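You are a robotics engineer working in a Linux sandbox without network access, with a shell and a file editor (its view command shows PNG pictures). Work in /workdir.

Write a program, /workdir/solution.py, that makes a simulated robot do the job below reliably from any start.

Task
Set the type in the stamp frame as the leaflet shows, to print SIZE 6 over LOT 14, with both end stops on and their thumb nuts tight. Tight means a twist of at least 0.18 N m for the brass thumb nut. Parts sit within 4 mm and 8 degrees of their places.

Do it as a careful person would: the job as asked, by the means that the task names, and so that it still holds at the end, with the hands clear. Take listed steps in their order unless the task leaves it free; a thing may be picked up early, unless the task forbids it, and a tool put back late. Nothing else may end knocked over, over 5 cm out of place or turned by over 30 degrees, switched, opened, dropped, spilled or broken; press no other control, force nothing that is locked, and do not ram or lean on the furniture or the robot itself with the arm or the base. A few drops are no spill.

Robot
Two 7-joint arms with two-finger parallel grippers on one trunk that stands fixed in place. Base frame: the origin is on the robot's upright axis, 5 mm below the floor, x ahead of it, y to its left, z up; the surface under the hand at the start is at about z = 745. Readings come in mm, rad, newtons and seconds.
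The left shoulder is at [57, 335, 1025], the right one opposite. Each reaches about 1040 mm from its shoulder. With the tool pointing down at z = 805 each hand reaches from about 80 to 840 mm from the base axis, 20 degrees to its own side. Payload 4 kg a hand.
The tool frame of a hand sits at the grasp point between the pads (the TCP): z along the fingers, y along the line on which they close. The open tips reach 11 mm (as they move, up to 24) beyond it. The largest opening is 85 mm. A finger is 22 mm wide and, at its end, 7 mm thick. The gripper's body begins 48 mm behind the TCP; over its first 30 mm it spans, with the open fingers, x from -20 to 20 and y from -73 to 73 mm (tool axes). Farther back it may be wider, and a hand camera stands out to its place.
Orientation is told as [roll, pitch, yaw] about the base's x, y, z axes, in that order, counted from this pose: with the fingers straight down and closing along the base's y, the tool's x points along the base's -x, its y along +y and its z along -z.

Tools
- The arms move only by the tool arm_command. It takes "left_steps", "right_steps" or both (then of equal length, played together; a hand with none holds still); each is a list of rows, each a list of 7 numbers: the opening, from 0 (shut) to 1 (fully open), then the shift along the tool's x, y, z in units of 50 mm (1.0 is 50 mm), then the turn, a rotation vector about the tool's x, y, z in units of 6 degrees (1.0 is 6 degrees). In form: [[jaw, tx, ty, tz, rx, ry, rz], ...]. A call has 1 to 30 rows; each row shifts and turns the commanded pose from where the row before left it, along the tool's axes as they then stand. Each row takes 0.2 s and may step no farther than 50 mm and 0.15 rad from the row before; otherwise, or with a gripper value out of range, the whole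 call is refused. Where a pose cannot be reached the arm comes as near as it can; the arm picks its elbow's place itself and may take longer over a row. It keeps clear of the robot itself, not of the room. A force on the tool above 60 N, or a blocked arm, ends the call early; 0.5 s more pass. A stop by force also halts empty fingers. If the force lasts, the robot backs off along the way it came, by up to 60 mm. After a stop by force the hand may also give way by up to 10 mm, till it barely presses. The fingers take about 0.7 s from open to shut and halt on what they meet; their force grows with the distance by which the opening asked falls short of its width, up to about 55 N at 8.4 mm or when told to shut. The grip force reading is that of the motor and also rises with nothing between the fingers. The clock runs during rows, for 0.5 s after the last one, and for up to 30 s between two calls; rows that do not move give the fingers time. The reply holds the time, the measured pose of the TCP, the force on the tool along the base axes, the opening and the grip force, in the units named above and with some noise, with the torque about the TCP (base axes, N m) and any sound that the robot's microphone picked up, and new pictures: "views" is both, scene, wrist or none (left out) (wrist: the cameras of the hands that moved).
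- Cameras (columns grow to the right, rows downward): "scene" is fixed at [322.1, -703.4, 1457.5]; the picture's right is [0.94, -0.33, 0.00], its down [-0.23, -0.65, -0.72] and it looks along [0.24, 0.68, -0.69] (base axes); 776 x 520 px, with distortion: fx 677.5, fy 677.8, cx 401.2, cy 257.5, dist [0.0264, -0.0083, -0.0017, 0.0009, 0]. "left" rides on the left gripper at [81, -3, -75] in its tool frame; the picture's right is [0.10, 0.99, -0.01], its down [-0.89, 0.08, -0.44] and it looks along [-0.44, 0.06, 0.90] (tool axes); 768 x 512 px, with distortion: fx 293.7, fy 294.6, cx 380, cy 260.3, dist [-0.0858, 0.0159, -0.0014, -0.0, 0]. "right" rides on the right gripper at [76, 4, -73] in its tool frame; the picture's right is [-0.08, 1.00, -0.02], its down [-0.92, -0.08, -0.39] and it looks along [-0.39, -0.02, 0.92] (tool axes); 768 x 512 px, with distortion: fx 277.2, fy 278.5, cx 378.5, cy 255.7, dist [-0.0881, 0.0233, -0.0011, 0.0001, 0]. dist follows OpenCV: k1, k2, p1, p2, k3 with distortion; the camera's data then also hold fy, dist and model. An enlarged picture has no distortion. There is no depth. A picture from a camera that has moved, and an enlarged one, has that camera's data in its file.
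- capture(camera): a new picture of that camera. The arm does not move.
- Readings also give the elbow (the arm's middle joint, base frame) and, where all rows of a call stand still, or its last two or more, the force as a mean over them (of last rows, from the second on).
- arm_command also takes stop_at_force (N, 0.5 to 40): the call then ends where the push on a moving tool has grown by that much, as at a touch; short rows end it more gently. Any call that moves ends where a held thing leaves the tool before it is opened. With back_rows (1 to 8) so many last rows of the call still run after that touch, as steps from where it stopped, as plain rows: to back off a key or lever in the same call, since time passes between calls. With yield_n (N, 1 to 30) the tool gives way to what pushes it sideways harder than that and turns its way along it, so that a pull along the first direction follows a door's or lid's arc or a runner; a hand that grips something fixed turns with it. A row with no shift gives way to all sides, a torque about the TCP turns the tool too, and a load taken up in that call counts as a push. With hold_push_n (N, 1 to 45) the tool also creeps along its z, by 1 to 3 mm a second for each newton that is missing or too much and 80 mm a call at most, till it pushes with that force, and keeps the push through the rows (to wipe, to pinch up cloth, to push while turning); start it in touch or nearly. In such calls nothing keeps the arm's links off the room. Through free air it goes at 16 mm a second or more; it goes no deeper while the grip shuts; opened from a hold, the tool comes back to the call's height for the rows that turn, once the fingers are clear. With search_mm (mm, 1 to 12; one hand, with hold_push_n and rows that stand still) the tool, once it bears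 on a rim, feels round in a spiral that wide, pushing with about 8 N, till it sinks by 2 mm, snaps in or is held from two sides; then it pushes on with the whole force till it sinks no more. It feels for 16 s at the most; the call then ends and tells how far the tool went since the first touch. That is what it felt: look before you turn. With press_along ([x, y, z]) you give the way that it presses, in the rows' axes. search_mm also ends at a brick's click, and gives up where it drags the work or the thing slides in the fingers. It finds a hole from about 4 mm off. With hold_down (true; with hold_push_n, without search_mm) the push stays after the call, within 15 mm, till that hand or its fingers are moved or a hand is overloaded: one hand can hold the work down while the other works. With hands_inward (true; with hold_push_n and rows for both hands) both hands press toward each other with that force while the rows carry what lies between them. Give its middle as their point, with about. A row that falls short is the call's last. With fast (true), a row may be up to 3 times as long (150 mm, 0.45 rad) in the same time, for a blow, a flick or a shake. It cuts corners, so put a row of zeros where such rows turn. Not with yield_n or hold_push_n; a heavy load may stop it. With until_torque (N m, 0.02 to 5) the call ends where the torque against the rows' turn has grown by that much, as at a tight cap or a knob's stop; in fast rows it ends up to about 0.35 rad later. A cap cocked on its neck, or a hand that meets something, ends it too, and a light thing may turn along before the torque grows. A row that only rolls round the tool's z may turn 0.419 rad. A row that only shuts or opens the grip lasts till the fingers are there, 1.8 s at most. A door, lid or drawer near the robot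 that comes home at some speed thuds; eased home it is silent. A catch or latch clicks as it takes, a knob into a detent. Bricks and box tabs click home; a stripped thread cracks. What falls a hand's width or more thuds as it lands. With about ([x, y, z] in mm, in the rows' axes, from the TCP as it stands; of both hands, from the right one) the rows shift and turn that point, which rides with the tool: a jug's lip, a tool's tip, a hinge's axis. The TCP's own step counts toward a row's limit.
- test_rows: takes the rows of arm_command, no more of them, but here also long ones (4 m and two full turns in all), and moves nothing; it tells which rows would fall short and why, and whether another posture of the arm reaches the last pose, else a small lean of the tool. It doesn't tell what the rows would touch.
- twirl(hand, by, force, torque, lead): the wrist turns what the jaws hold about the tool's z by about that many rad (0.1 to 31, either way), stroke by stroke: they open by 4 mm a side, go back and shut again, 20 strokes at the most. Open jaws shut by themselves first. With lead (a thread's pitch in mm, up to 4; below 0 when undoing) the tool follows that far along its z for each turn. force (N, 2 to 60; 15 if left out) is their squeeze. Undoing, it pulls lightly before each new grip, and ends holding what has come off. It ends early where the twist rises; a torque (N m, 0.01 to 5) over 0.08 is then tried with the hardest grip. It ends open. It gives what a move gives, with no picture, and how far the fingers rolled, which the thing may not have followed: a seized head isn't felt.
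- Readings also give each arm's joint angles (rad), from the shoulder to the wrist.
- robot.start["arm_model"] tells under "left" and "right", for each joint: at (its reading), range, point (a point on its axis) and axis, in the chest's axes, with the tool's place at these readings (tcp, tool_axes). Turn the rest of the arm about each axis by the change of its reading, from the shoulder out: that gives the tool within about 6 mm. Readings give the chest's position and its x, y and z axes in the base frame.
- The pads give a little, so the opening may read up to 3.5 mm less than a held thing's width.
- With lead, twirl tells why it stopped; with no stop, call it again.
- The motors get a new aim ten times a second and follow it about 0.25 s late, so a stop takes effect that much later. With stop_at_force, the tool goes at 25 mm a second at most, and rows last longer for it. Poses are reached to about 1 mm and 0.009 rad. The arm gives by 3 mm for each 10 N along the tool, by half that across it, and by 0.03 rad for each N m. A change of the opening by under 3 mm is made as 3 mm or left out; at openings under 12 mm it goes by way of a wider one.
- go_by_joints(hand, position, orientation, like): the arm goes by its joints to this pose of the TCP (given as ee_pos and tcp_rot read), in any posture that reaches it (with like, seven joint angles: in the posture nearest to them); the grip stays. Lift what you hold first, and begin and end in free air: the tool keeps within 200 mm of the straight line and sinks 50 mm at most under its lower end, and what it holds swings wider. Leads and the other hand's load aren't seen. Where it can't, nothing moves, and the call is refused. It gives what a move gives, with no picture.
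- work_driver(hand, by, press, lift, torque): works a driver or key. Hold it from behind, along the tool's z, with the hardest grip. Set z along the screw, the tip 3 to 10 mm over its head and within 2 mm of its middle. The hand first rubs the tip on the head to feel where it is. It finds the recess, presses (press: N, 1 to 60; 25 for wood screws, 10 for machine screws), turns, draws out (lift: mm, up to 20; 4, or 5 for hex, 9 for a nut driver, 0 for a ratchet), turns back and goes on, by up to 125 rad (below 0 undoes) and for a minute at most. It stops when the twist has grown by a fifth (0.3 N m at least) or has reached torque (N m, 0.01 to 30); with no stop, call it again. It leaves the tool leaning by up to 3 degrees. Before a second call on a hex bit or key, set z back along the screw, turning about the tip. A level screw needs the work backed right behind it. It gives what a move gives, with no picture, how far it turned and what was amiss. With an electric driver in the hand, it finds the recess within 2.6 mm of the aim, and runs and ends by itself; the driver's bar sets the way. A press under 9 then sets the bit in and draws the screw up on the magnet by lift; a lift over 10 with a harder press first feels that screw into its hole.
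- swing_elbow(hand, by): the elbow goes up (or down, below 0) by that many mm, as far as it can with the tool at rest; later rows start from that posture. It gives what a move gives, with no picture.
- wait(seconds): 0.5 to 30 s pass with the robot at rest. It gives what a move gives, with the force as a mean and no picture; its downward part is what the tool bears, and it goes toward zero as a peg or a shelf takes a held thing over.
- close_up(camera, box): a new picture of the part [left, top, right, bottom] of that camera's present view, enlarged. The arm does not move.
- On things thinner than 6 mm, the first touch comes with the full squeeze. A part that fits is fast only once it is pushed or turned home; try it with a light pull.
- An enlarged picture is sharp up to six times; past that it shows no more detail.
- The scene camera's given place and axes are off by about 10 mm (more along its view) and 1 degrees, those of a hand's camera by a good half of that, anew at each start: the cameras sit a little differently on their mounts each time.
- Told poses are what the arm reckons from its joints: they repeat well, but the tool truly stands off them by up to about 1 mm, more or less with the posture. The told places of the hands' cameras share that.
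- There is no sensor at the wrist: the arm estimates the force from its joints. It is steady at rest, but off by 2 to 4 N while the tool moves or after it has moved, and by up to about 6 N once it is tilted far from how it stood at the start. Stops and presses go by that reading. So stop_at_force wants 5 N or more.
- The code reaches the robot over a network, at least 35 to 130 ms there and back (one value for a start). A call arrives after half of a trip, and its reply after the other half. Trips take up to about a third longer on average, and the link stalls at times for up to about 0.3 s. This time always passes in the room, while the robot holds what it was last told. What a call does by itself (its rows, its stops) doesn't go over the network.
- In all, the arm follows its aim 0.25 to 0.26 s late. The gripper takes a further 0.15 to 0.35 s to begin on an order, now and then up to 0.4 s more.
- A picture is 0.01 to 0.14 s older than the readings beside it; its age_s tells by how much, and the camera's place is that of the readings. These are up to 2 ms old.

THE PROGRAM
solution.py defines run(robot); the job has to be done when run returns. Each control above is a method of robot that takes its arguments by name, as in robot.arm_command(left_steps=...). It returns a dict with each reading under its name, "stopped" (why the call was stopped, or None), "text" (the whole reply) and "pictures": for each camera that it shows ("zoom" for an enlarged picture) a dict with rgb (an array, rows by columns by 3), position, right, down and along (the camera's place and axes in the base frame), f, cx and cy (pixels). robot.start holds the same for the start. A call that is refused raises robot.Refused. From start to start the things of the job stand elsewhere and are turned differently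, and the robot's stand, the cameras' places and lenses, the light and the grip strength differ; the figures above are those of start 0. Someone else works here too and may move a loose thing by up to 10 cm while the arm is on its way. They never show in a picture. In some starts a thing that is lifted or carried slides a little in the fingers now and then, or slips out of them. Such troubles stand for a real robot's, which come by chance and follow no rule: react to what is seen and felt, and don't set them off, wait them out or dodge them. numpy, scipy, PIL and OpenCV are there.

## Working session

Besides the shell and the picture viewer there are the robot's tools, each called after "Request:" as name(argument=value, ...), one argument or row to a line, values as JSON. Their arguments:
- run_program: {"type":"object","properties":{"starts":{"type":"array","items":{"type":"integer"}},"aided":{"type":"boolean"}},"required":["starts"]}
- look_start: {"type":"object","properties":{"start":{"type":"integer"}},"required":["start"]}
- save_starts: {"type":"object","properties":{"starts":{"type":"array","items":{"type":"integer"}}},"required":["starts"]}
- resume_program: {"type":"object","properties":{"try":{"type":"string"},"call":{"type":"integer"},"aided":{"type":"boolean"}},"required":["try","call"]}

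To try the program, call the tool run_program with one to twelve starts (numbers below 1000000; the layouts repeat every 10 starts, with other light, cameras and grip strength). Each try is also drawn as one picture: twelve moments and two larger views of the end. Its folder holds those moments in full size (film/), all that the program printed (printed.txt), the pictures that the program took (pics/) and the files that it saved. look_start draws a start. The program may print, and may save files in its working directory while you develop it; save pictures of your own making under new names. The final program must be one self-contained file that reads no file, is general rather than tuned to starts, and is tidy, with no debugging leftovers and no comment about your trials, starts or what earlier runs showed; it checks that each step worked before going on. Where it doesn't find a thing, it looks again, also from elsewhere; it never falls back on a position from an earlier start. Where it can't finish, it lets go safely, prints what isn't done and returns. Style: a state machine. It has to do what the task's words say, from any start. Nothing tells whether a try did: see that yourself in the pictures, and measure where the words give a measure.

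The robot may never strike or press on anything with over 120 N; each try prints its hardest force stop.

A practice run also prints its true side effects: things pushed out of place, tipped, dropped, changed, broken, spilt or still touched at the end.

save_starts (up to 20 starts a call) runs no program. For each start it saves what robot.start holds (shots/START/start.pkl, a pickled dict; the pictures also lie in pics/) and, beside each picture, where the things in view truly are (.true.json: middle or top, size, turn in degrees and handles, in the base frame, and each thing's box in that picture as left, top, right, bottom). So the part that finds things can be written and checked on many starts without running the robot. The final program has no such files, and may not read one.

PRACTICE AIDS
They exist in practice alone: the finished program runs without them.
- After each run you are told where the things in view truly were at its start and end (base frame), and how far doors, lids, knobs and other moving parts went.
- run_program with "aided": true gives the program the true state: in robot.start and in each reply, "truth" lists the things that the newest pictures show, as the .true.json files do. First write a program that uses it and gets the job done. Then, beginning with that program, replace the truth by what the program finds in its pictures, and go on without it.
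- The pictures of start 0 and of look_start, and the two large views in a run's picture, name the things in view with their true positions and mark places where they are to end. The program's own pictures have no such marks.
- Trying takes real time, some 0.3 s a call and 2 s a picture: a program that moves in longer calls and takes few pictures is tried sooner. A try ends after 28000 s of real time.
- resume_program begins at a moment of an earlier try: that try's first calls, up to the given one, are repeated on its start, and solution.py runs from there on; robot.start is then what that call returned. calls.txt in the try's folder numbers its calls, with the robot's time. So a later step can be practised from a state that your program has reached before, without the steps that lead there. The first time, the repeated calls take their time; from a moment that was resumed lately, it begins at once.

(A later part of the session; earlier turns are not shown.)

```bash
cd /workdir && cat dev/a_geom.py dev/b_view.py dev/c_arm.py dev/z_dev.py dev/x_drop.py dev/log.py dev/env.py dev/short.sh dev/pics.py
```

```text
import enum
import functools
import itertools
from dataclasses import dataclass

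import cv2
import numpy as np
from scipy import fft, ndimage, optimize, sparse
from scipy.spatial import KDTree
from scipy.spatial.transform import Rotation

# ---------------------------------------------------------------- geometry

X, Y, Z = np.eye(3)
TOOL_DOWN = np.diag([-1.0, 1.0, -1.0])


def unit(v):
    return v / np.maximum(np.linalg.norm(v, axis=-1, keepdims=True), 1e-12)


def wrap(angle):
    return (angle + np.pi) % (2 * np.pi) - np.pi


def turn(vector):
    """Rotation matrix of a rotation vector."""
    return cv2.Rodrigues(np.asarray(vector, float))[0]


def turn_vector(matrix):
    return Rotation.from_matrix(matrix).as_rotvec()


def swing(a, b):
    """Rotation vector of the shortest turn from direction a to direction b."""
    axis = np.cross(a, b)
    return unit(axis) * np.arctan2(np.linalg.norm(axis), a @ b)


def pose(position=(0, 0, 0), rotation=np.eye(3)):
    T = np.eye(4)
    T[:3, :3], T[:3, 3] = rotation, position
    return T


def inverse(T):
    return pose(-T[:3, :3].T @ T[:3, 3], T[:3, :3].T)


def apply(T, points):
    return np.asarray(points, float) @ T[:3, :3].T + T[:3, 3]


def shifted(T, shift):
    return pose(T[:3, 3] + shift, T[:3, :3])


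def gap(A, B):
    """Distance and angle between two poses."""
    return (np.linalg.norm(A[:3, 3] - B[:3, 3]),
            np.linalg.norm(turn_vector(A[:3, :3].T @ B[:3, :3])))


def nudge(x):
    """Small change of pose: a shift in mm and a turn in hundredths of a radian."""
    return pose(x[:3], turn(x[3:6] / 100))


def corners(low, high):
    return np.array(list(itertools.product(*zip(low, high))), float)


def box_surface(low, high, pitch):
    axes = [np.linspace(a, b, int((b - a) / pitch) + 2) for a, b in zip(low, high)]
    grid = np.stack(np.meshgrid(*axes), -1).reshape(-1, 3)
    return grid[((grid == low) | (grid == high)).any(1)]


# ---------------------------------------------------------------- pictures

class View:
    """A picture with its camera model; `mount` corrects the told pose, `cast` the colours."""

    def __init__(self, picture, mount=np.eye(4), cast=0):
        self.rgb = np.ascontiguousarray(picture["rgb"])
        self.tone = np.log(cv2.GaussianBlur(self.rgb.astype(np.float32), (0, 0), 0.6) + 15) - np.float32(cast)
        self.size = np.array(self.rgb.shape[1::-1])
        self.focal = np.array([picture["f"], picture.get("fy", picture["f"])])
        self.centre = np.array([picture["cx"], picture["cy"]]) - 0.5
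        self.dist = np.array(picture.get("dist", np.zeros(5)), float)
        axes = np.array([picture[name] for name in ("right", "down", "along")]).T
        self.told = pose(picture["position"], Rotation.from_matrix(axes).as_matrix())
        self.set_mount(mount)
        self.clear = np.pad(np.ones(self.size[::-1] - 8, np.uint8), 4)

    def set_mount(self, mount):
        self.pose = self.told @ mount
        self.eye = self.pose[:3, 3]

    def project(self, points):
        local = (np.asarray(points, float) - self.eye) @ self.pose[:3, :3]
        flat = local[..., :2] / np.maximum(local[..., 2:], 1.0)
        x, y = flat[..., 0], flat[..., 1]
        k1, k2, p1, p2, k3 = self.dist
        r2 = np.minimum(x * x + y * y, 4.0)
        radial = 1 + r2 * (k1 + r2 * (k2 + r2 * k3))
        bent = np.stack([x * radial + 2 * p1 * x * y + p2 * (r2 + 2 * x * x),
                         y * radial + 2 * p2 * x * y + p1 * (r2 + 2 * y * y)], -1)
        return bent * self.focal + self.centre

    def mask_fingers(self, tool, opening, margin=2.0):
        """Mark the pixels that the hand's own fingers cover."""
        covered = np.pad(np.zeros(self.size[::-1] - 2, np.uint8), 1, constant_values=1)
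        for piece in finger_pieces(opening):
            first, second = np.triu_indices(len(piece), 1)
            outline = self.project(apply(tool, np.linspace(piece[first], piece[second], 5).reshape(-1, 3)))
            cv2.fillConvexPoly(covered, cv2.convexHull(outline.astype(np.int32)), 1)
        size = 2 * round(margin * self.focal[0] / 110) + 1
        self.clear = 1 - cv2.dilate(covered, cv2.getStructuringElement(cv2.MORPH_ELLIPSE, (size, size)))

    def shows(self, points):
        ahead = unit(np.asarray(points) - self.eye) @ self.pose[:3, 2] > 0.47
        return ahead & (sample(self.clear, self.project(points)) > 0)

    def local_rays(self, pixels):
        bent = (np.asarray(pixels, float).reshape(-1, 1, 2) - self.centre) / self.focal
        flat = cv2.undistortPointsIter(bent, np.eye(3), self.dist, None, None,
                                       (cv2.TERM_CRITERIA_COUNT, 30, 0)).reshape(-1, 2)
        return unit(np.c_[flat, np.ones(len(flat))])

    def rays(self, pixels):
        return self.local_rays(pixels) @ self.pose[:3, :3].T

    def on_level(self, pixels, z):
        rays = self.rays(pixels)
        return self.eye + rays * (z - self.eye[2]) / np.minimum(rays[:, 2:], -1e-3)


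def sample(image, pixels):
    """Image values at an array of pixel positions of any shape."""
    flat = pixels.reshape(-1, 2).astype(np.float32)
    padded = np.resize(flat, (len(flat) // 256 + 1, 256, 2))
    values = cv2.remap(image, padded, None, cv2.INTER_LINEAR, borderMode=cv2.BORDER_REPLICATE)
    return values.reshape(-1, *image.shape[2:])[:len(flat)].reshape(*pixels.shape[:-1], *image.shape[2:])


def find_edges(view, points, tangents, reach):
    """Search across each projected edge point for the picture's nearest strong edge.

    Returns the pixels found, the normals (scaled to mm per pixel) and the edges' strengths.
    """
    pixels = view.project(points)
    along = unit(view.project(points + 0.5 * tangents) - pixels)
    normals = along[:, ::-1] * [1, -1]
    per_mm = view.focal[0] / ((points - view.eye) @ view.pose[:3, 2])
    span = np.maximum(reach * per_mm, 2.5)
    ticks = np.linspace(-1, 1, 33)
    spread = np.maximum(0.5 * per_mm, 0.8)[:, None] * np.arange(-2, 3)
    grid = (pixels[:, None, None] + (span[:, None] * ticks)[:, :, None, None] * normals[:, None, None]
            + spread[:, None, :, None] * along[:, None, None])
    profile = sample(view.tone, grid).mean(2)
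    slope = np.linalg.norm(ndimage.gaussian_filter1d(profile, max(1.0, 9 / np.median(span)), 1, 1, mode="nearest"), axis=2)
    slope *= 16 / span[:, None]
    before, here, after = slope[:, :-2], slope[:, 1:-1], slope[:, 2:]
    merit = (here >= before) * (here > after) * here / (here + 0.05) * np.exp(-ticks[1:-1] ** 2)
    rows, best = np.arange(len(points)), merit.argmax(1)
    before, here, after = before[rows, best], here[rows, best], after[rows, best]
    fine = np.clip(0.5 * (after - before) / np.maximum(2 * here - before - after, 1e-9), -1, 1)
    found = pixels + normals * (span * (ticks[best + 1] + fine / 16))[:, None]
    return found, normals / per_mm[:, None], here ** 2 / (here ** 2 + 0.025 ** 2)


# ---------------------------------------------------------------- arms

WIDE_OPEN = 85.0


class Arm:
    """One arm: its readings, its commanded pose and what it can reach."""

    def __init__(self, robot, name):
        self.robot, self.name = robot, name
        self.side = 1.0 if name == "left" else -1.0
        self.mount, self.cast = None, None
        self.read(robot.start)
        self.home, self.aim, self.opening = self.pose, self.pose, WIDE_OPEN
        model = robot.start["arm_model"][name]
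        chest = pose(robot.start["chest position"], np.array(robot.start["chest axes"]).T)
        points, tcp = apply(chest, model["point"]), apply(chest, model["tcp"])
        self.shoulder, elbow, wrist = points[1], points[3], points[5]
        self.upper = np.linalg.norm(elbow - self.shoulder)
        self.fore = np.linalg.norm(wrist - elbow)
        self.hand = np.linalg.norm(tcp - wrist)
        self.roll_sign = np.sign(chest[:3, :3] @ model["axis"][6] @ self.pose[:3, 2])
        self.roll_zero = 0.0
        self.roll_zero = self.joints[6] - self.posture(self.pose, self.swivel())[2]

    def read(self, reply):
        rotation = Rotation.from_euler("xyz", reply[self.name + "_tcp_rot"]).as_matrix()
        self.pose = pose(reply[self.name + "_ee_pos"], rotation @ TOOL_DOWN)
        self.force = np.array(reply[self.name + "_ft_force"])
        self.width = reply[self.name + "_width"]
        self.joints = reply[self.name + "_joint angles"]
        self.elbow = np.array(reply[self.name + "_elbow"])
        return reply

    def elbow_plane(self, T):
        wrist = T[:3, 3] - self.hand * T[:3, 2]
        along = unit(wrist - self.shoulder)
        outward = self.side * unit(np.cross(Z, along))
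        return wrist, along, self.side * np.cross(along, outward), outward

    def swivel(self):
        _, _, up, outward = self.elbow_plane(self.pose)
        upper_arm = self.elbow - self.shoulder
        return np.arctan2(upper_arm @ outward, upper_arm @ up)

    def posture(self, T, swivel=0.4):
        """Spare reach, bend of the wrist and roll of the last joint with the tool at T."""
        wrist, along, up, outward = self.elbow_plane(T)
        span = np.linalg.norm(wrist - self.shoulder)
        ahead = (span ** 2 + self.upper ** 2 - self.fore ** 2) / (2 * span)
        aside = np.sqrt(max(self.upper ** 2 - ahead ** 2, 0.0))
        elbow = self.shoulder + ahead * along + aside * (np.cos(swivel) * up + np.sin(swivel) * outward)
        forearm = unit(wrist - elbow) @ T[:3, :3]
        roll = wrap(self.roll_zero - self.roll_sign * np.arctan2(forearm[1], forearm[0]))
        return self.upper + self.fore - span, np.arccos(forearm[2]), roll

    def between(self, A, B, step, roll):
        """Poses from A to B, turning the way round that keeps the last joint in its range."""
        lean = swing(A[:3, 2], B[:3, 2])
        twist = turn_vector((turn(lean) @ A[:3, :3]).T @ B[:3, :3])[2]
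        shift = B[:3, 3] - A[:3, 3]
        options = []
        for angle in (twist, twist - np.copysign(2 * np.pi, twist)):
            count = int(max(np.linalg.norm(shift) / step, np.hypot(np.linalg.norm(lean), angle) / 0.145)) + 1
            poses = [pose(A[:3, 3] + t * shift, turn(t * lean) @ A[:3, :3] @ turn(t * angle * Z))
                     for t in np.arange(1, count + 1) / count]
            end = np.unwrap([roll] + [self.posture(T, self.swivel())[2] for T in poses])[-1]
            options.append((abs(end) + 0.05 * abs(angle), poses, end))
            if abs(end) < 2.9:
                break
        return min(options, key=lambda option: option[0])[1:]

    def strain(self, T):
        """How awkward a tool pose is: 0 where it is easy, infinite where it is out of reach."""
        spare, bend, roll = self.posture(T)
        margins = np.array([(spare - 14) / 40, (480 - spare) / 60, (bend - 0.35) / 0.3,
                            (2.0 - bend) / 0.2, (2.8 - abs(roll)) / 0.4])
        return np.sum(np.maximum(1 - margins, 0) ** 2) if margins.min() > 0 else np.inf

    def path(self, targets, step=45.0):
        poses, roll = [self.aim], self.joints[6]
        for target in targets:
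            more, roll = self.between(poses[-1], target, step, roll)
            poses += more
        return poses

    def move(self, *targets, opening=None, step=45.0, rest=0, **options):
        """Go through the targets; tells whether the tool got to the last of them."""
        if opening is not None:
            self.opening = opening
        poses = self.path(targets, step)
        poses += poses[-1:] * rest
        steps = [inverse(A) @ B for A, B in zip(poses, poses[1:])]
        rows = [[float(v) for v in (self.opening / WIDE_OPEN, *S[:3, 3] / 50, *np.degrees(turn_vector(S[:3, :3])) / 6)]
                for S in steps]
        for first in range(0, len(rows), 30):
            reply = self.read(self.robot.arm_command(**{self.name + "_steps": rows[first:first + 30]}, **options))
            if reply["stopped"]:
                break
        distance, angle = gap(self.pose, poses[-1])
        LOG('  mv',self.name[0],len(rows),poses[-1][:3,3].round(1),'err',(self.pose[:3,3]-poses[-1][:3,3]).round(1),round(angle,3),'F',self.force,'w',self.width,'q',self.joints[4:],options or '',reply=reply)
        arrived = not reply["stopped"] and distance < 3 and angle < 0.03
        self.aim = poses[-1] if arrived else self.pose
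        return arrived

    def shift(self, way, **options):
        return self.move(shifted(self.aim, way), **options)

    def steer(self, target, **options):
        """Go to a pose nearby, making up for what the tool lags behind its aim."""
        return self.move(self.aim @ inverse(self.pose) @ target, **options)

    def settle(self, target):
        """Bring the tool onto a pose nearby as exactly as the arm allows."""
        for _ in range(3):
            distance, angle = gap(self.pose, target)
            if distance < 0.4 and angle < 0.008:
                break
            self.steer(target)

    def set_opening(self, opening):
        self.move(self.aim, opening=opening, rest=1)

    def picture(self):
        return self.robot.capture(camera=self.name)["pictures"][self.name]

    def view_of(self, picture, tool):
        view = View(picture, self.mount, self.cast)
        view.mask_fingers(tool, self.width)
        return view

    def look(self):
        return self.view_of(self.picture(), self.pose)

    def look_closely(self, view, points):
        """An enlarged picture of the points, which the present view shows."""
        pixels = view.project(points)
        box = np.clip([pixels.min(0) - 15, pixels.max(0) + 15], 0, view.size).ravel()
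        reply = self.robot.close_up(camera=self.name, box=[int(v) for v in box])
        return self.view_of(reply["pictures"]["zoom"], self.pose)



# dev recorder
import pickle as _pk, io as _io, os as _os
_N=[0]; _JOB=[None]; _BIG={}
_view_of=Arm.view_of
def _vo(self,picture,tool):
    v=_view_of(self,picture,tool); v.meta=(picture['_id'],self.mount,self.cast,tool,self.width,self.name); return v
Arm.view_of=_vo
_lc=Arm.look_closely
def _lcl(self,*a):
    v=_lc(self,*a); v.meta=(_N[0]-1,self.mount,self.cast,self.pose,self.width,self.name); return v
Arm.look_closely=_lcl
def _plain(o,seen):
    if isinstance(o,View): return ('@view',o.meta)
    if isinstance(o,Shape): return ('@shape',o.name,o.scale)
    if isinstance(o,np.ndarray) and o.size>200:
        if id(o) not in _BIG: _BIG[id(o)]=o; _pk.dump(('big',id(o),o),open('rec.pkl','ab'))
        return ('@big',id(o))
    if type(o) in (Job,Scene,Part,Plan,Arm):
        if id(o) in seen: return ('@ref',id(o))
        seen.add(id(o))
        return ('@obj',type(o).__name__,id(o),{k:_plain(v,seen) for k,v in vars(o).items() if k!='robot'})
    if isinstance(o,(list,tuple)): return [_plain(v,seen) for v in o]
    return o
def _rec(cls,name):
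    f=getattr(cls,name)
    def g(self,*a,**k):
        seen=set(); _pk.dump((name,_N[0],_plain([_JOB[0],self if cls is not Planner else None,a],seen),k),open('rec.pkl','ab'))
        return f(self,*a,**k)
    setattr(cls,name,g)
for _c,_ns in ((Job,'see_held confirm'),(Scene,'refit refit_frame find_parts'),(Planner,'plan')):
    for _n in _ns.split(): _rec(_c,_n)
def _rec_zoom(job,zoom,k='zoom'): _pk.dump((k,_N[0],_plain([job,None,[zoom]],set()),{}),open('rec.pkl','ab'))
class _Rob:
    def __init__(s,r): s._r=r
    def __getattr__(s,n):
        f=getattr(s._r,n)
        if n not in ('capture','close_up'): return f
        def g(**k):
            r=f(**k)
            for p in r['pictures'].values(): p['_id']=_N[0]
            if 'truth' in r: _pk.dump(('truth',_N[0],r['truth']),open('rec.pkl','ab'))
            _N[0]+=1
            return r
        return g
def run(robot):
    _JOB[0]=Job(_Rob(robot))
    try: (globals().get('experiment') or Job.run)(_JOB[0])
    except Exception:
        import traceback; LOG(traceback.format_exc()); raise

def experiment(job):
    rng=np.random.default_rng(int(abs(job.arm.pose[:3,3]).sum()*10)+job.robot.start['pictures']['scene']['rgb'].sum()%1000)
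    carry=Job.carry; count={}
    def c(self):
        n=count.get(id(self.part),0)
        if n<1 and self.plan.final and rng.random()<(1 if self.part.shape.name in (NUT,) else 0.6):
            count[id(self.part)]=n+1
            arm=self.arm; goal=self.scene.frame_pose@self.plan.goal
            P=arm.path([self.raised(arm.aim),self.raised(goal@self.plan.grasp)],30)
            k=rng.integers(2,len(P)); LOG('DROP',k,len(P))
            arm.move(*P[1:k+1]); arm.set_opening(arm.width+12); arm.set_opening(0)
            self.still_held(); return State.SEARCH
        return carry(self)
    Job.carry=c
    def t(self):
        self.part.tight=True; return State.CHOOSE
    Job.tighten=t
    job.run()
import time as _time
np.set_printoptions(suppress=True, linewidth=250, legacy='1.25')
_LOGF=None; _T0=_time.time()
def LOG(*a,reply=None):
    global _LOGF
    if _LOGF is None: _LOGF=open('log.txt','w',buffering=1)
    if reply is not None:
        a=(*a,{k:v for k,v in reply.items() if v is not None and not k.startswith(('left','right','chest','truth','text','pictures'))})
    print('%4d #%d'%(_time.time()-_T0,_N[0]),*a,file=_LOGF)
import sys,time,pickle,os; sys.path.insert(0,'/workdir/dev')
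from data import *; from mont import mont
for f in sorted(glob.glob('/workdir/dev/[a-m]_*.py')): exec(compile(open(f).read(),f,'exec'))
np.set_printoptions(suppress=True, linewidth=250, precision=2, legacy="1.25")
def LOG(*a,**k): pass
cal=pickle.load(open('/workdir/dev/cal1.pkl','rb'))
SC=[1.023,1.053,1.067,0.979,1.071,0.937,1.027,0.94,0.993,0.993]
NAME={'letter %s block'%c.lower():c for c in 'SIZELOT'}; NAME.update({'figure six block':'6','figure one block':'1','figure four block':'4','wide spacer':'wide spacer','narrow spacer':'narrow spacer','end stop':STOP,'brass thumb nut':NUT,'stamp frame':'frame'})
def shapes_for(s): return {**{n:type_shape(n,s) for n in TYPE},**{n:spacer_shape(n,s) for n in SPACERS},STOP:stop_shape(s),NUT:nut_shape(s),'frame':frame_shape(s)}
def loadv(run,n=None):
    L=load(run,n)
    casts={}
    for h in ('left','right'):
        ls=[l for l in L if l['hand']==h][:7]
        if not ls: continue
        f=View({**ls[0]['pic'],'rgb':np.mean([l['pic']['rgb'] for l in ls],0)},nudge(cal[run,h]))
        grey = apply(ls[0]['tool'],[(11, side * (ls[0]['width'] / 2 + 4.2), z) for side in (1, -1) for z in range(-20, 0)])
        c=np.median(sample(f.tone,f.project(grey)),0); casts[h]=c-c[1]
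    for l in L:
        l['v']=View(l['pic'],nudge(cal[run,l['hand']]),casts[l['hand']]); l['v'].mask_fingers(l['tool'],l['width']); l['v'].hand=l['hand']
    return L
def truth(Ls):
    out=[]
    for l in Ls:
        for t in l['truth']:
            if t['name'] in NAME and not any(n==NAME[t['name']] and np.linalg.norm(np.subtract(t['centre'],u['centre']))<10 for n,_,u in out):
                T=pose(t['centre'],turn(Z*np.radians(t['yaw'])))
                if 'block' in t['name']: T[2,3]-=1.15
                if 'frame' in t['name']: T[2,3]=(t['foot_top_z'][0]+t['centre'][2]-t['size'][0]*24.5/176+t['foot_top_z'][1]-t['size'][0]*49/176)/3
                out.append((NAME[t['name']],T,t))
    return out
def draw(v,items,P=None,size=70,out=200):
    K=out/(size*v.focal[0]/((P-v.eye)@v.pose[:3,2])) if P is not None else 1
    if P is None: im=v.rgb[:,:,::-1].copy(); o=np.zeros(2)
    else:
        o=v.project(P)-out/2/K
        im=cv2.warpAffine(v.rgb[:,:,::-1].copy(),np.array([[K,0,-K*o[0]],[0,K,-K*o[1]]]),(out,out),flags=cv2.INTER_CUBIC)
    for sh,T,*c in items:
        p=apply(T,sh.seen_from(apply(inverse(T),v.eye))[0]); p=p[v.shows(p)]
        for u in (v.project(p)-o)*K: cv2.circle(im,tuple((u*8).round().astype(int).tolist()),6,c[0] if c else (255,0,255),-1,cv2.LINE_AA,3)
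    return im
shapes_for=functools.lru_cache(shapes_for)
class Rec:
    def __init__(s,run):
        s.run=run=glob.glob('/workdir/runs/'+run)[0]
        s.fs=sorted([f for f in glob.glob(run+'/pics/*.png') if '/000_' not in f],key=lambda f:int(os.path.basename(f).split('_')[0]))
        s.big,s.calls,s.truth={},[],{}
        f=open(run+'/rec.pkl','rb')
        while True:
            try: r=pickle.load(f)
            except EOFError: break
            if r[0]=='big': s.big[r[1]]=r[2]
            elif r[0]=='truth': s.truth[r[1]]=r[2]
            else: s.calls.append(r)
    def live(s,o,seen):
        if isinstance(o,list): return [s.live(v,seen) for v in o]
        if not isinstance(o,tuple): return o
        if o[0]=='@view':
            n,mount,cast,tool,w,hand=o[1]; v=View(picture(s.fs[n]),mount,cast); v.mask_fingers(tool,w); v.n,v.tool,v.w,v.hand=n,tool,w,hand; return v
        if o[0]=='@shape': return shapes_for(o[2])[o[1]]
        if o[0]=='@big': return s.big[o[1]]
        if o[0]=='@ref': return seen[o[1]]
        x=seen[o[2]]=object.__new__(globals()[o[1]])
        for k,v in o[3].items(): x.__dict__[k]=s.live(v,seen)
        return x
    def each(s,name,lo=0,hi=1e9):
        for c in s.calls:
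            if c[0]==name and lo<=c[1]<=hi:
                job,me,args=s.live(c[2],{}); yield c[1],job,args
def verbose():
    global LOG
    def LOG(*a,**k): print(*a)
# one line per step of a run's log
grep -v -E "  mv |  zoom" /workdir/runs/$1/log.txt | python -c "
import sys,re
o=''
for l in sys.stdin:
    w=l.split()
    if len(w)<3 or not w[1].startswith('#'): o+='\n'+l.rstrip()[:200]; continue
    k=w[2]; r=re.sub(r'\s+',' ',' '.join(w[3:])).replace('[ ','[').replace(' ]',']')
    if k=='plan': o+='\n%s %s %s'%(w[0],w[1],r.split('[[')[0].replace('True','T').replace('False','STAGE').replace('right','R').replace('left','L'))
    elif k in('SEARCH','SURVEY','INSPECT','RETIRE'): o+='\n%s %s %s %s'%(w[0],w[1],k,r)
    elif k=='pool': o+=' pool '+re.sub(r'array|[()\' ]','',r)[:75]+(' NONE' if 'False' in r else '')
    elif k=='width' and abs(float(w[4]))>0.3: o+=' w'+w[4]
    elif k=='held':
        v=[float(x) for x in re.findall(r'-?\d+\.\d*',r)]
        if v[0]<0.6 or max(map(abs,v[2:5]))>1.5 or max(map(abs,v[5:8]))>0.05: o+=' HELD '+r.split('abs')[0]
    elif k=='frame' and '[' not in w[3] and float(w[3])<0.55: o+=' FRAME'+w[3]
    elif k=='refit':
        v=[float(x) for x in re.findall(r'-?\d+\.\d*',r)]
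        if v[0]<0.6 or v[1]<0.7 or max(map(abs,v[5:8]))>2: o+=' REFIT '+r
    elif k=='short' and abs(float(w[3]))>2: o+=' short'+w[3]
    elif k=='confirm':
        v=[float(x) for x in re.findall(r'-?\d+\.\d*',r)]
        if v[0]<0.6 or v[1]<0.6 or max(map(abs,v[2:4]))>1.2: o+=' CONF '+r
        elif 'nut' in r: o+=' z%s'%v[4]
    elif k=='way': o+=' way'+r
    elif k=='DROP': o+=' DROP'+r
    elif k=='twirl': o+=' tw('+('TQ ' if 'torque' in r else 'STOP ' if 'stopped' in r else '')+re.search(r'rolled.: ([-\d.]+)',r).group(1)+')'
print(o)
"
grep -E "  mv .*stopped" /workdir/runs/$1/log.txt | sed -E "s/ q \[[^]]*\]//; s/, 't':.*//; s/; the commanded.*//" | cut -c1-230
# usage: pics.py run t0 t1 out cols scale [x0 y0 x1 y1]
import sys,glob,cv2,os; sys.path.insert(0,'/workdir/dev')
from mont import mont
run,t0,t1,out,cols,sc=sys.argv[1:7]; box=[int(v) for v in sys.argv[7:]]
run=glob.glob('/workdir/runs/'+run)[0]
fs=sorted([f for f in glob.glob(run+'/pics/*.png') if '/000_' not in f],key=lambda f:int(os.path.basename(f).split('_')[0]))
cs=[l.split() for l in open(run+'/calls.txt') if 'capture' in l or 'close_up' in l]
print(len(fs),len(cs))
ims=[]
for (n,t,*_),f in zip(cs[-len(fs):],fs):
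    if float(t0)<=float(t)<=float(t1):
            im=cv2.imread(f)
            if box and 'zoom' not in f: im=im[box[1]:box[3],box[0]:box[2]]
            elif box: im=cv2.resize(im,(box[2]-box[0],box[3]-box[1]))
            im=cv2.resize(im,None,fx=float(sc),fy=float(sc),interpolation=cv2.INTER_AREA if float(sc)<1 else cv2.INTER_CUBIC)
            cv2.putText(im,f'{os.path.basename(f)[:-4]} {t}',(3,14),0,0.5,(0,255,255),1); ims.append(im)
mont(ims,'/workdir/v/'+out+'.png',int(cols)); print(len(ims))
```

```bash
cd /workdir && for s in 0 4; do echo "=== $s"; sh dev/short.sh 015_start$s | cut -c1-260; done
```

```text
=== 0

0 #0 SURVEY None pool [I,1.01,[455,116,755],1.0,O,1.01,[689,-35,755],1.0,Z,1.0,[433,49,755],1.0,6
117 #14 S R T 1.0 32.7  DROP10 14
137 #16 SEARCH S pool [O,1.01,[689,-35,756],1.0,thum,0.9,[562,-183,758],1.0,S,0.85,[608,-116,755]
169 #21 S R STAGE 5.0 32.7 
210 #27 SEARCH S pool [6,0.98,[411,-153,756],1.0,end,0.9,[497,-342,755],1.0,end,0.89,[497,-342,75
237 #32 S R STAGE 5.4 32.7  HELD 0.92 0.92 [1.5 0.5 3.] [0.001 0.019 -0.001]
282 #36 SEARCH S pool [6,1.02,[407,-118,756],1.0,S,0.91,[420,-256,754],0.0,end,0.9,[497,-342,754]
321 #41 S L STAGE 6.8 32.7 
361 #46 S L T 1.3 32.7  HELD 0.91 0.91 [0. -0.4 1.8] [-0.009 0.008 -0.014]
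391 #53 I L T 2.5 32.7 
428 #60 Z L T 1.2 32.7  DROP2 12
442 #62 SEARCH Z pool [4,1.01,[444,-46,755],1.0,Z,1.0,[427,58,755],1.0,Z,0.19,[445,-48,751],1.0,4
466 #67 Z L T 1.2 32.7 
502 #74 E L STAGE 4.3 32.7 
528 #79 E R T 1.6 32.7 
534 #79 E R T 1.5 32.7 
535 #79 E R T 1.5 32.7 
536 #79 E R T 1.8 32.7 
537 #79 E R T 2.1 32.7 
538 #79 E R T 1.6 32.7 
540 #79 E R T 2.1 32.7 
541 #79 E R T 2.0 32.7 
542 #79 E L T 2.7 32.7  DROP7 17
556 #81 SEARCH E pool [6,0.99,[407,-118,756],1.0,E,0.92,[460,-154,754],-0.0,thum,0.91,[562,-183,7
590 #86 E R STAGE 8.6 32.7  REFIT E 0.18 0.0 [460.3 -155.4 753.8] [0.5 -1.1 0.] 0.016
600 #88 SEARCH E pool [4,1.05,[444,-46,755],1.0,6,1.0,[407,-118,755],1.0,E,0.92,[383,-173,754],-0
624 #93 E L STAGE 12.2 32.7 
646 #97 SEARCH E pool [6,1.0,[407,-118,755],1.0,E,0.97,[449,-226,754],0.0,E,0.66,[449,-225,753],-
668 #102 E R STAGE 9.5 32.7 
698 #106 SEARCH E pool [6,1.0,[407,-118,756],1.0,E,0.94,[450,-225,754],-0.0,E,0.74,[450,-224,754],
719 #111 RETIRE E
 195 #25   mv r 7 [ 641.6 -234.7  768.5] err [-0.4  2.1  8.9] 0.008 F [ 0.   0.1 -0.1] w 32.8 {'stop_at_force': 8.0} {'stopped': "stopped in row 7 (right hand): the force on the tool changed by as much as was asked
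 260 #34   mv r 33 [623.5 205.6 848.9] err [ -36.6 -112.6   13.9] 1.017 F [1.1 0.4 2.7] w 32.8  {'stopped': 'stopped in row 27 (right hand): the arm was blocked
=== 4

0 #0 SURVEY None pool [T,1.01,[620,184,752],1.0,L,0.99,[807,217,753],1.0,E,0.98,[577,292,745],1.0
116 #14 S R T 3.5 34.35  DROP3 16
136 #16 SEARCH S pool [6,0.96,[792,3,744],1.0,narr,0.91,[722,-40,744],1.0,S,0.86,[808,-98,744],0.
171 #21 S R STAGE 8.4 25.76 
194 #25 SEARCH S pool [E,0.96,[577,292,745],1.0,S,0.87,[497,225,744],0.0,S,0.82,[497,225,744],-1.
226 #30 S L STAGE 5.5 34.35 
256 #35 S L T 1.0 34.35 
291 #42 I R T 2.6 34.35  HELD 0.85 0.85 [-0.8 -0.1 1.] [-0.046 0.016 -0.058]
332 #49 Z R T 1.5 34.35 
334 #49 Z R T 1.2 34.35  DROP10 17
348 #51 SEARCH Z pool [Z,0.96,[612,-147,753],1.0,1,0.95,[523,-137,745],1.0,narr,0.91,[722,-40,744
377 #56 Z R T 1.3 34.35 
412 #63 E L T 1.6 34.35  DROP11 13
426 #65 SEARCH E pool [E,0.87,[515,89,769],-0.0,E,0.63,[515,89,768],-1.0,E,0.63,[515,89,768],-1.0
463 #70 E L STAGE 5.5 34.35 
499 #75 E L T 1.5 34.35 
534 #82 wide spacer L T 1.0 34.35  DROP14 15
551 #84 SEARCH wide spacer pool [wide,0.91,[541,51,760],1.0,wide,0.81,[508,43,746],1.0,wide,0.66,[538,52,76
571 #89 wide spacer L T 1.3 34.35 
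598 #96 6 L T 4.0 34.35 
628 #103 L L T 5.1 34.35  REFIT L 0.76 0.47 [806.7 216.8 753.4] [-0.5 0.2 0.] 0.015
632 #105 SEARCH L pool [L,1.0,[808,217,752],1.0,L,0.43,[672,288,725],1.0,L,0.26,[689,321,747],1.0,
644 #110 L L T 5.4 34.35  DROP9 37
655 #112 SEARCH L pool [L,0.95,[727,172,753],1.0,L,0.46,[695,323,730],1.0,L,0.07,[874,203,753],1.0
668 #117 L L T 1.4 34.35 
690 #124 O R T 1.1 34.35  CONF O 0.79 0.86 [-1.4 0.1 0.] 0.014
711 #131 T L T 1.7 34.35  DROP5 27
724 #133 SEARCH T pool [T,0.9,[589,191,745],-1.0,T,0.9,[589,191,745],-1.0,T,0.88,[589,191,745],0.0
744 #138 T R STAGE 9.3 23.83 
755 #138 T R STAGE 9.1 23.83  w2.07
771 #142 SEARCH T pool [T,0.91,[510,225,750],0.0,T,0.58,[510,225,750],0.0,T,0.44,[510,225,750],-0.
794 #147 T L STAGE 5.6 23.83  w-0.43
817 #152 T L T 1.8 34.35 
834 #157 T L T 1.4 34.35 
852 #164 narrow spacer L T 4.0 34.35  DROP4 13
862 #166 SEARCH narrow spacer pool [narr,0.92,[714,-51,741],-0.0,end,0.9,[737,60,743],1.0,end,0.9,[737,60,743]
881 #171 narrow spacer R STAGE 9.6 34.35  HELD 0.85 0.85 [-1.1 1. 1.] [-0.053 -0.012 -0.054]
899 #175 SEARCH narrow spacer pool [narr,0.92,[510,224,740],-0.0,narr,0.81,[545,66,763],1.0,narr,0.8,[510,224,
919 #180 narrow spacer L STAGE 7.0 34.35 
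935 #185 narrow spacer L T 2.0 34.35 
955 #192 1 L T 1.8 34.35  DROP4 12
965 #194 SEARCH 1 pool [1,0.85,[485,-96,741],0.0,1,0.81,[481,10,760],1.0,1,0.61,[482,-99,737],-1.0
989 #199 1 L STAGE 6.6 34.35 
1013 #204 1 L T 1.7 34.35 
1032 #211 4 R T 4.0 34.35  DROP5 16
1042 #213 SEARCH 4 pool [4,0.98,[691,-118,753],1.0,4,0.33,[691,-118,753],1.0,4,0.04,[525,-44,792],1
1056 #218 4 R T 1.1 34.35 
1077 #225 end stop R T 3.1 34.35  way0.002 DROP3 11
1086 #228 SEARCH end stop pool [end,0.87,[724,58,750],0.0,end,0.86,[724,58,750],0.0,end,0.65,[864,22,789],
1109 #233 end stop R STAGE 6.7 33.49  way0.001
1131 #239 end stop R T 0.9 34.35 
1151 #246 end stop L T 1.0 34.35  way-0.0 DROP3 13
1163 #249 SEARCH end stop pool [thum,0.9,[709,346,741],0.9,end,0.89,[652,291,751],1.0,end,0.88,[652,291,75
1177 #254 end stop L T 0.9 34.35  way-0.001
1199 #262 thumb nut R T 2.1 26.08  way[0.88 0.8] 1.0 DROP7 20
1212 #265 SEARCH thumb nut pool [thum,0.3,[769,-253,746],-0.0,thum,0.3,[769,-252,749],-0.0,thum,0.28,[773,- NONE
1230 #270 SURVEY thumb nut
1268 #284 SURVEY thumb nut
1308 #298 SURVEY thumb nut
1350 #312 SURVEY thumb nut
1393 #326 SURVEY thumb nut
1393 #326 RETIRE thumb nut
```

```bash
cd /workdir && cat dev/g_relief.py dev/f_cal.py
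```

```text
# ---------------------------------------------------------------- searching several views at once

ROOM_LOW, ROOM_HIGH = (200.0, -600.0), (1040.0, 620.0)
TABLE_RANGE = (705.0, 780.0)


class Relief:
    """The edges on which several views agree, in a grid of cells over the table.

    Each cell holds a complex number: its size tells how many views show an edge
    there, its angle is twice that of the edge's normal.
    """

    def __init__(self, views, low, high, cell, faintest=0.1):
        self.low, self.cell = np.array(low, float), np.array(cell, float)
        self.count = np.ceil((high - self.low) / self.cell).astype(int)
        x, y, levels = (self.low[i] + self.cell[i] * np.arange(self.count[i]) for i in range(3))
        ground = np.stack(np.broadcast_arrays(x[:, None], y, levels[0]), -1)
        total = np.zeros((len(levels), len(x), len(y), 3), np.float32)
        for view in views:
            tone = sample(view.tone, view.project(ground))
            slope = sum(part * cv2.Sobel(tone, -1, *order, scale=0.25) for part, order in ((1, (0, 1)), (1j, (1, 0))))
            edges = (slope ** 2).mean(2)
            edges /= abs(edges) + faintest ** 2
            steepness = unit(view.eye - ground)[..., 2]
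            weight = ndimage.minimum_filter(view.shows(ground), 3) * steepness ** 2
            layer = (np.dstack([edges.real, edges.imag, np.ones(edges.shape)]) * weight[..., None]).astype(np.float32)
            row, column, _ = (view.eye - self.low) / self.cell
            for sums, z in zip(total, levels):
                k = (view.eye[2] - z) / (view.eye[2] - levels[0])
                sums += cv2.warpAffine(layer, np.array([[k, 0, (1 - k) * column], [0, k, (1 - k) * row]]),
                                       (len(y), len(x)))
        self.edges = np.zeros(self.count, np.complex64)
        for level, sums in enumerate(total):
            mean = sums[..., :2] / (sums[..., 2:] + 0.4)
            mean -= cv2.GaussianBlur(mean, (0, 0), 5)
            self.edges[..., level] = mean[..., 0] + 1j * mean[..., 1]

    def points(self):
        """The places where the views clearly agree on an edge."""
        strength = abs(self.edges)
        best = strength.max(2)
        cells = np.argwhere((best > 0.35) & ((strength > best[..., None] - 0.15).sum(2) <= 5))
        return self.low + self.cell * np.c_[cells, strength.argmax(2)[tuple(cells.T)]]

    def spots(self, patterns, count):
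        """The cells, seen from above, at which any of the patterns fits best."""
        top = np.take_along_axis(self.edges, abs(self.edges).argmax(2)[..., None], 2)[..., 0]
        size = [fft.next_fast_len(n + 30) for n in top.shape]
        spectrum, response = fft.fft2(top, size), np.zeros(size, np.float32)
        for cells, codes in patterns:
            kernel = np.zeros(size, np.complex64)
            kernel[-cells[:, 0], -cells[:, 1]] = codes
            response = np.maximum(response, fft.ifft2(spectrum * fft.fft2(kernel)).real)
        response = response[:len(top), :top.shape[1]]
        peaks = np.argwhere((response == ndimage.maximum_filter(response, 11)) & (response > 0.1))
        return peaks[np.argsort(-response[tuple(peaks.T)])[:count]]

    def search(self, options, count):
        """For each likely spot, the options (shape, rotation) as (score, shape, pose), best first."""
        patterns, tops = [], []
        for shape, rotation in options:
            points, tangents, _, weights = shape.seen_from(5000 * rotation[2])
            points, codes = points @ rotation.T, -weights * (tangents @ rotation.T @ (1, -1j, 0)) ** 2
            tops.append(np.median(points[:, 2]) * Z)
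            cells, first = np.unique(np.round((points - tops[-1]) / self.cell).astype(int), axis=0, return_index=True)
            patterns.append((cells, codes[first] / np.linalg.norm(codes[first])))
        cells, columns = np.unique(np.concatenate([p[0] for p in patterns]), axis=0, return_inverse=True)
        starts = np.cumsum([0] + [len(p[0]) for p in patterns])
        matrix = sparse.csr_matrix((np.concatenate([p[1] for p in patterns]), columns.ravel(), starts), dtype=np.complex64)
        margin = abs(cells).max(0) + (2, 2, 0)
        rankings = []
        for spot in self.spots(patterns[::2], count):
            places = np.mgrid[-2:3, -2:3, :self.count[2]].reshape(3, -1).T
            rows = [np.arange(a - m, b + m) for a, b, m in zip((*spot, 0), (*spot + 1, self.count[2]), margin)]
            inside = [(row >= 0) & (row < n) for row, n in zip(rows, self.count)]
            block = self.edges[np.ix_(*(row * ok for row, ok in zip(rows, inside)))] * np.einsum("i,j,k->ijk", *inside)
            strides = np.array([block[0].size, block.shape[2], 1])
            scores = (matrix @ block.ravel()[(cells @ strides)[:, None] + (places + margin) @ strides]).real
            best = self.low + self.cell * (places[scores.argmax(1)] + (*spot, 0)) - tops
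            rankings.append([(scores[i].max(), options[i][0], pose(best[i], options[i][1]))
                             for i in np.argsort(-scores.max(1))[:80]])
        return sorted(rankings, key=lambda ranking: -ranking[0][0])


# ---------------------------------------------------------------- calibrating a hand camera

def match_features(views):
    """Features seen twice: the two told camera poses and the two rays of each match."""
    sift = cv2.SIFT_create(1500, contrastThreshold=0.02, enable_precise_upscale=True)
    features, matches = [], []
    for view in views:
        keys, marks = sift.detectAndCompute(cv2.cvtColor(view.rgb, cv2.COLOR_RGB2GRAY), view.clear)
        if len(keys) > 10:
            features.append((view.told, view.local_rays([key.pt for key in keys]), marks))
    for (A, rays_a, marks_a), (B, rays_b, marks_b) in itertools.combinations(features, 2):
        matches += [(A, B, rays_a[best.queryIdx], rays_b[best.trainIdx])
                    for best, second in cv2.BFMatcher().knnMatch(marks_a, marks_b, k=2)
                    if best.distance < 0.8 * second.distance]
    return [np.array(column) for column in zip(*matches)]


def cross_rays(matches, mount):
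    """For each match: by how much its rays miss each other, where they meet, and at what angle."""
    A, B = matches[0] @ mount, matches[1] @ mount
    a, b = np.einsum("nij,nj->ni", A[:, :3, :3], matches[2]), np.einsum("nij,nj->ni", B[:, :3, :3], matches[3])
    normal, base = np.cross(a, b), B[:, :3, 3] - A[:, :3, 3]
    distance = (np.cross(base, b) * normal).sum(1) / (normal ** 2).sum(1)
    return (base * unit(normal)).sum(1), A[:, :3, 3] + a * distance[:, None], np.linalg.norm(normal, axis=1)


def pad_edges(opening):
    """Points and tangents of the pads' edges that the hand's camera sees, in the tool's axes."""
    y, z = opening / 2, tip_depth(opening) + 0.2
    lines = [((-5, y + 0.2, z), (5, y + 0.2, z)), ((-11, y + 0.2, z - 33), (-11, y + 0.2, z - 7)),
             ((11, y + 1.5, z - 33), (11, y + 1.5, z - 7)), ((11, y + 6.8, z - 33), (11, y + 6.8, z - 16))]
    points = np.concatenate([np.linspace(a, b, 8) for a, b in lines])
    tangents = np.repeat([unit(np.subtract(b, a)) for a, b in lines], 8, 0)
    return np.r_[points, points * (1, -1, 1)], np.r_[tangents, tangents]


def calibrate(pictures, tools, opening):
    """A hand camera's true mounting and colour cast, and the points in the room that it saw.

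    Features matched between the pictures give the mounting roughly; the pads, whose place
    in the tool is known, sharpen it, and their grey sides give the colour cast.
    """
    views = [View(picture) for picture in pictures]
    for view, tool in zip(views, tools):
        view.mask_fingers(tool, opening, margin=10.0)
    matches = match_features(views)
    misses, points, _ = cross_rays(matches, np.eye(4))
    likely = (abs(misses) < 30) & (abs(points - (650, 0, 880)) < (500, 800, 200)).all(1)
    matches = [column[likely] for column in matches]
    x = np.zeros(6)
    for tolerance in (4, 1.5, 0.5):
        x = optimize.least_squares(lambda x: cross_rays(matches, nudge(x))[0], x,
                                   loss="cauchy", f_scale=tolerance).x
    misses = cross_rays(matches, nudge(x))[0]
    matches = [column[abs(misses) < 2] for column in matches]

    fingers = View({**pictures[0], "rgb": np.mean([view.rgb for view in views], 0)})
    told = np.array([inverse(tool) @ view.told for view, tool in zip(views, tools)])
    fingers.told = pose(told[:, :3, 3].mean(0), Rotation.from_matrix(told[:, :3, :3]).mean().as_matrix())
    edges, tangents = pad_edges(opening)

    def residuals(x, found, normals, strengths):
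        fingers.set_mount(nudge(x))
        misses = cross_rays(matches, nudge(x))[0]
        return np.r_[10 * misses / np.sqrt(len(misses) * (1 + (misses / 0.7) ** 2)),
                     2 * strengths * ((fingers.project(edges) - found) * normals).sum(1)]

    for reach in (3, 2, 1.5, 1, 1):
        fingers.set_mount(nudge(x))
        x = optimize.least_squares(residuals, x, args=find_edges(fingers, edges, tangents, reach),
                                   loss="cauchy", f_scale=reach / 2).x
    fingers.set_mount(nudge(x))
    grey = [(11, side * (opening / 2 + 4.2), z) for side in (1, -1) for z in range(-20, 0)]
    cast = np.median(sample(fingers.tone, fingers.project(grey)), 0)
    misses, points, angles = cross_rays(matches, nudge(x))
    return nudge(x), cast - cast[1], points[(abs(misses) < 1) & (angles > 0.2)]
```

```bash
cd /workdir && awk '$1>=255 && $1<=285' runs/015_start0/log.txt | cut -c1-330; echo ...; awk '$1>=526 && $1<=545' runs/015_start0/log.txt | cut -c1-300
```

```text
 260 #34   mv r 33 [623.5 205.6 848.9] err [ -36.6 -112.6   13.9] 1.017 F [1.1 0.4 2.7] w 32.8 q [-0.086, -1.981, -3.072]  {'stopped': 'stopped in row 27 (right hand): the arm was blocked; the commanded pose is now the measured one', 't': 185.1, 'the right upper arm leant on something, up to 53 N': '', 'stops so far': 1, 'stoppe
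 260 #34 CARRY S
 269 #34   mv r 44 [ 430.  -244.2  848.9] err [-0.5  0.4  2.7] 0.007 F [-0.3  1.1 -1.3] w 32.8 q [-2.128, -1.836, 2.705]  {'t': 195.2, 'stops so far': 1}
 269 #34 PUT_ASIDE S
 277 #36   zoom None
 277 #36   held 0.92 0.92 [1.5 0.5 3. ] [ 0.001  0.019 -0.001]
 278 #36   mv r 3 [ 430.  -243.5  804.2] err [-0.4  0.8  2. ] 0.005 F [-0.2  0.3 -1.1] w 32.8 q [-2.072, -1.784, 2.695]  {'t': 196.8, 'stops so far': 1}
 280 #36   mv r 7 [ 430.3 -244.1  777.2] err [-0.4 -0.   2.7] 0.009 F [-0.8  1.6  0.1] w 32.8 q [-2.026, -1.761, 2.683] {'stop_at_force': 8.0} {'t': 198.8, 'stops so far': 1}
 281 #36   mv r 2 [ 430.3 -244.1  777.2] err [-0.2 -0.3  2.6] 0.008 F [-0.7  1.4  0.2] w 42.5 q [-2.03, -1.763, 2.691]  {'t': 200.0, 'stops so far': 1}
 282 #36   mv r 4 [ 430.3 -244.1  848.9] err [-0.4  0.4  2.9] 0.006 F [-0.6  0.4 -1.2] w 42.5 q [-2.131, -1.857, 2.719]  {'t': 201.4, 'stops so far': 1}
 282 #36 SEARCH S
 283 #36   mv r 17 [ 358.9 -194.8  884.6] err [ 47.  -31.9 -21.8] 1.487 F [-0.5  0.2 -0.8] w 85.1 q [-1.934, -2.049, 3.058]  {'t': 203.3, 'stops so far': 1}
...
 526 #78   mv l 4 [ 444.6 -226.   849.2] err [0.4 1.7 0.2] 0.005 F [ 0.2 -0.8  0. ] w 42.5 q [0.016, 0.885, -0.942]  {'t': 380.1, 'stops so far': 1}
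 528 #79   refit E 0.91 1.06 [ 450.5 -225.2  755.5] [-0.1 -0.1  0. ] 0.001
 528 #79 CHOOSE E
 528 #79  plan E right True 1.6 32.7 [[0.0, 0.0, -1.0], [-5.0, 0.0, 24.18]]
 528 #79 APPROACH E
 531 #79   mv l 17 [ 390.  450. 1010.] err [-1.8  1.7  0.7] 0.005 F [-0.5 -0.8  0.9] w 42.5 q [0.436, 1.267, 2.215]  {'t': 385.1, 'stops so far': 1}
 533 #79   mv r 19 [ 455.5 -225.9  849.2] err [-11.3 -40.9  30.3] 0.454 F [1.  0.5 0.3] w 41.6 q [-3.054, -0.792, -3.067]  {'t': 389.0, 'stops so far': 1}
 533 #79 CHOOSE E
 534 #79  plan E right True 1.5 32.7 [[0.0, 0.0, -1.0], [-5.0, 0.0, 24.18]]
 534 #79 APPROACH E
 534 #79   mv r 5 [ 455.5 -225.9  849.2] err [-11.2 -40.8  30.8] 0.454 F [0.7 0.9 0.2] w 41.6 q [-3.051, -0.789, -3.07]  {'t': 390.3, 'stops so far': 1}
 534 #79 CHOOSE E
 535 #79  plan E right True 1.5 32.7 [[0.0, 0.0, -1.0], [-5.0, 0.0, 24.18]]
 535 #79 APPROACH E
 536 #79   mv r 5 [ 455.5 -225.9  849.2] err [-11.2 -40.8  30.7] 0.454 F [0.7 0.9 0.2] w 41.6 q [-3.051, -0.789, -3.07]  {'t': 391.6, 'stops so far': 1}
 536 #79 CHOOSE E
 536 #79  plan E right True 1.8 32.7 [[0.0, 0.0, -1.0], [-5.0, 0.0, 24.18]]
 536 #79 APPROACH E
 537 #79   mv r 5 [ 455.5 -225.9  849.2] err [-11.2 -40.8  30.7] 0.454 F [0.6 0.9 0.3] w 41.6 q [-3.051, -0.789, -3.07]  {'t': 392.8, 'stops so far': 1}
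 537 #79 CHOOSE E
 537 #79  plan E right True 2.1 32.7 [[0.0, 0.0, -1.0], [-7.5, 0.0, 24.18]]
 537 #79 APPROACH E
 538 #79   mv r 5 [ 458.  -226.2  849.2] err [-13.7 -40.5  30.7] 0.454 F [0.7 0.9 0.2] w 41.6 q [-3.051, -0.789, -3.07]  {'t': 394.1, 'stops so far': 1}
 538 #79 CHOOSE E
 538 #79  plan E right True 1.6 32.7 [[0.0, 0.0, -1.0], [-5.0, 0.0, 24.18]]
 538 #79 APPROACH E
 539 #79   mv r 5 [ 455.5 -225.9  849.2] err [-11.2 -40.8  30.7] 0.454 F [0.7 0.9 0.1] w 41.6 q [-3.051, -0.789, -3.07]  {'t': 395.3, 'stops so far': 1}
 539 #79 CHOOSE E
 540 #79  plan E right True 2.1 32.7 [[0.0, 0.0, -1.0], [-7.5, 0.0, 24.18]]
 540 #79 APPROACH E
 540 #79   mv r 5 [ 458.  -226.2  849.2] err [-13.7 -40.5  30.7] 0.454 F [0.7 0.9 0.2] w 41.6 q [-3.051, -0.789, -3.07]  {'t': 396.6, 'stops so far': 1}
 540 #79 CHOOSE E
 541 #79  plan E right True 2.0 32.7 [[0.0, 0.0, -1.0], [-5.0, 0.0, 24.18]]
 541 #79 APPROACH E
 541 #79   mv r 5 [ 455.5 -225.9  849.2] err [-11.2 -40.8  30.7] 0.454 F [0.6 0.9 0.3] w 41.6 q [-3.051, -0.789, -3.07]  {'t': 397.9, 'stops so far': 1}
 541 #79 CHOOSE E
 542 #79  plan E left True 2.7 32.7 [[-0.17, 0.0, -0.98], [-2.48, 0.0, 25.73]]
 542 #79 APPROACH E
 544 #79   mv r 15 [ 390. -450. 1010.] err [ 0.4 -0.6 -0.9] 0.005 F [1.6 1.5 1. ] w 41.6 q [-3.056, -1.18, -0.545]  {'t': 402.0, 'stops so far': 1}
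```

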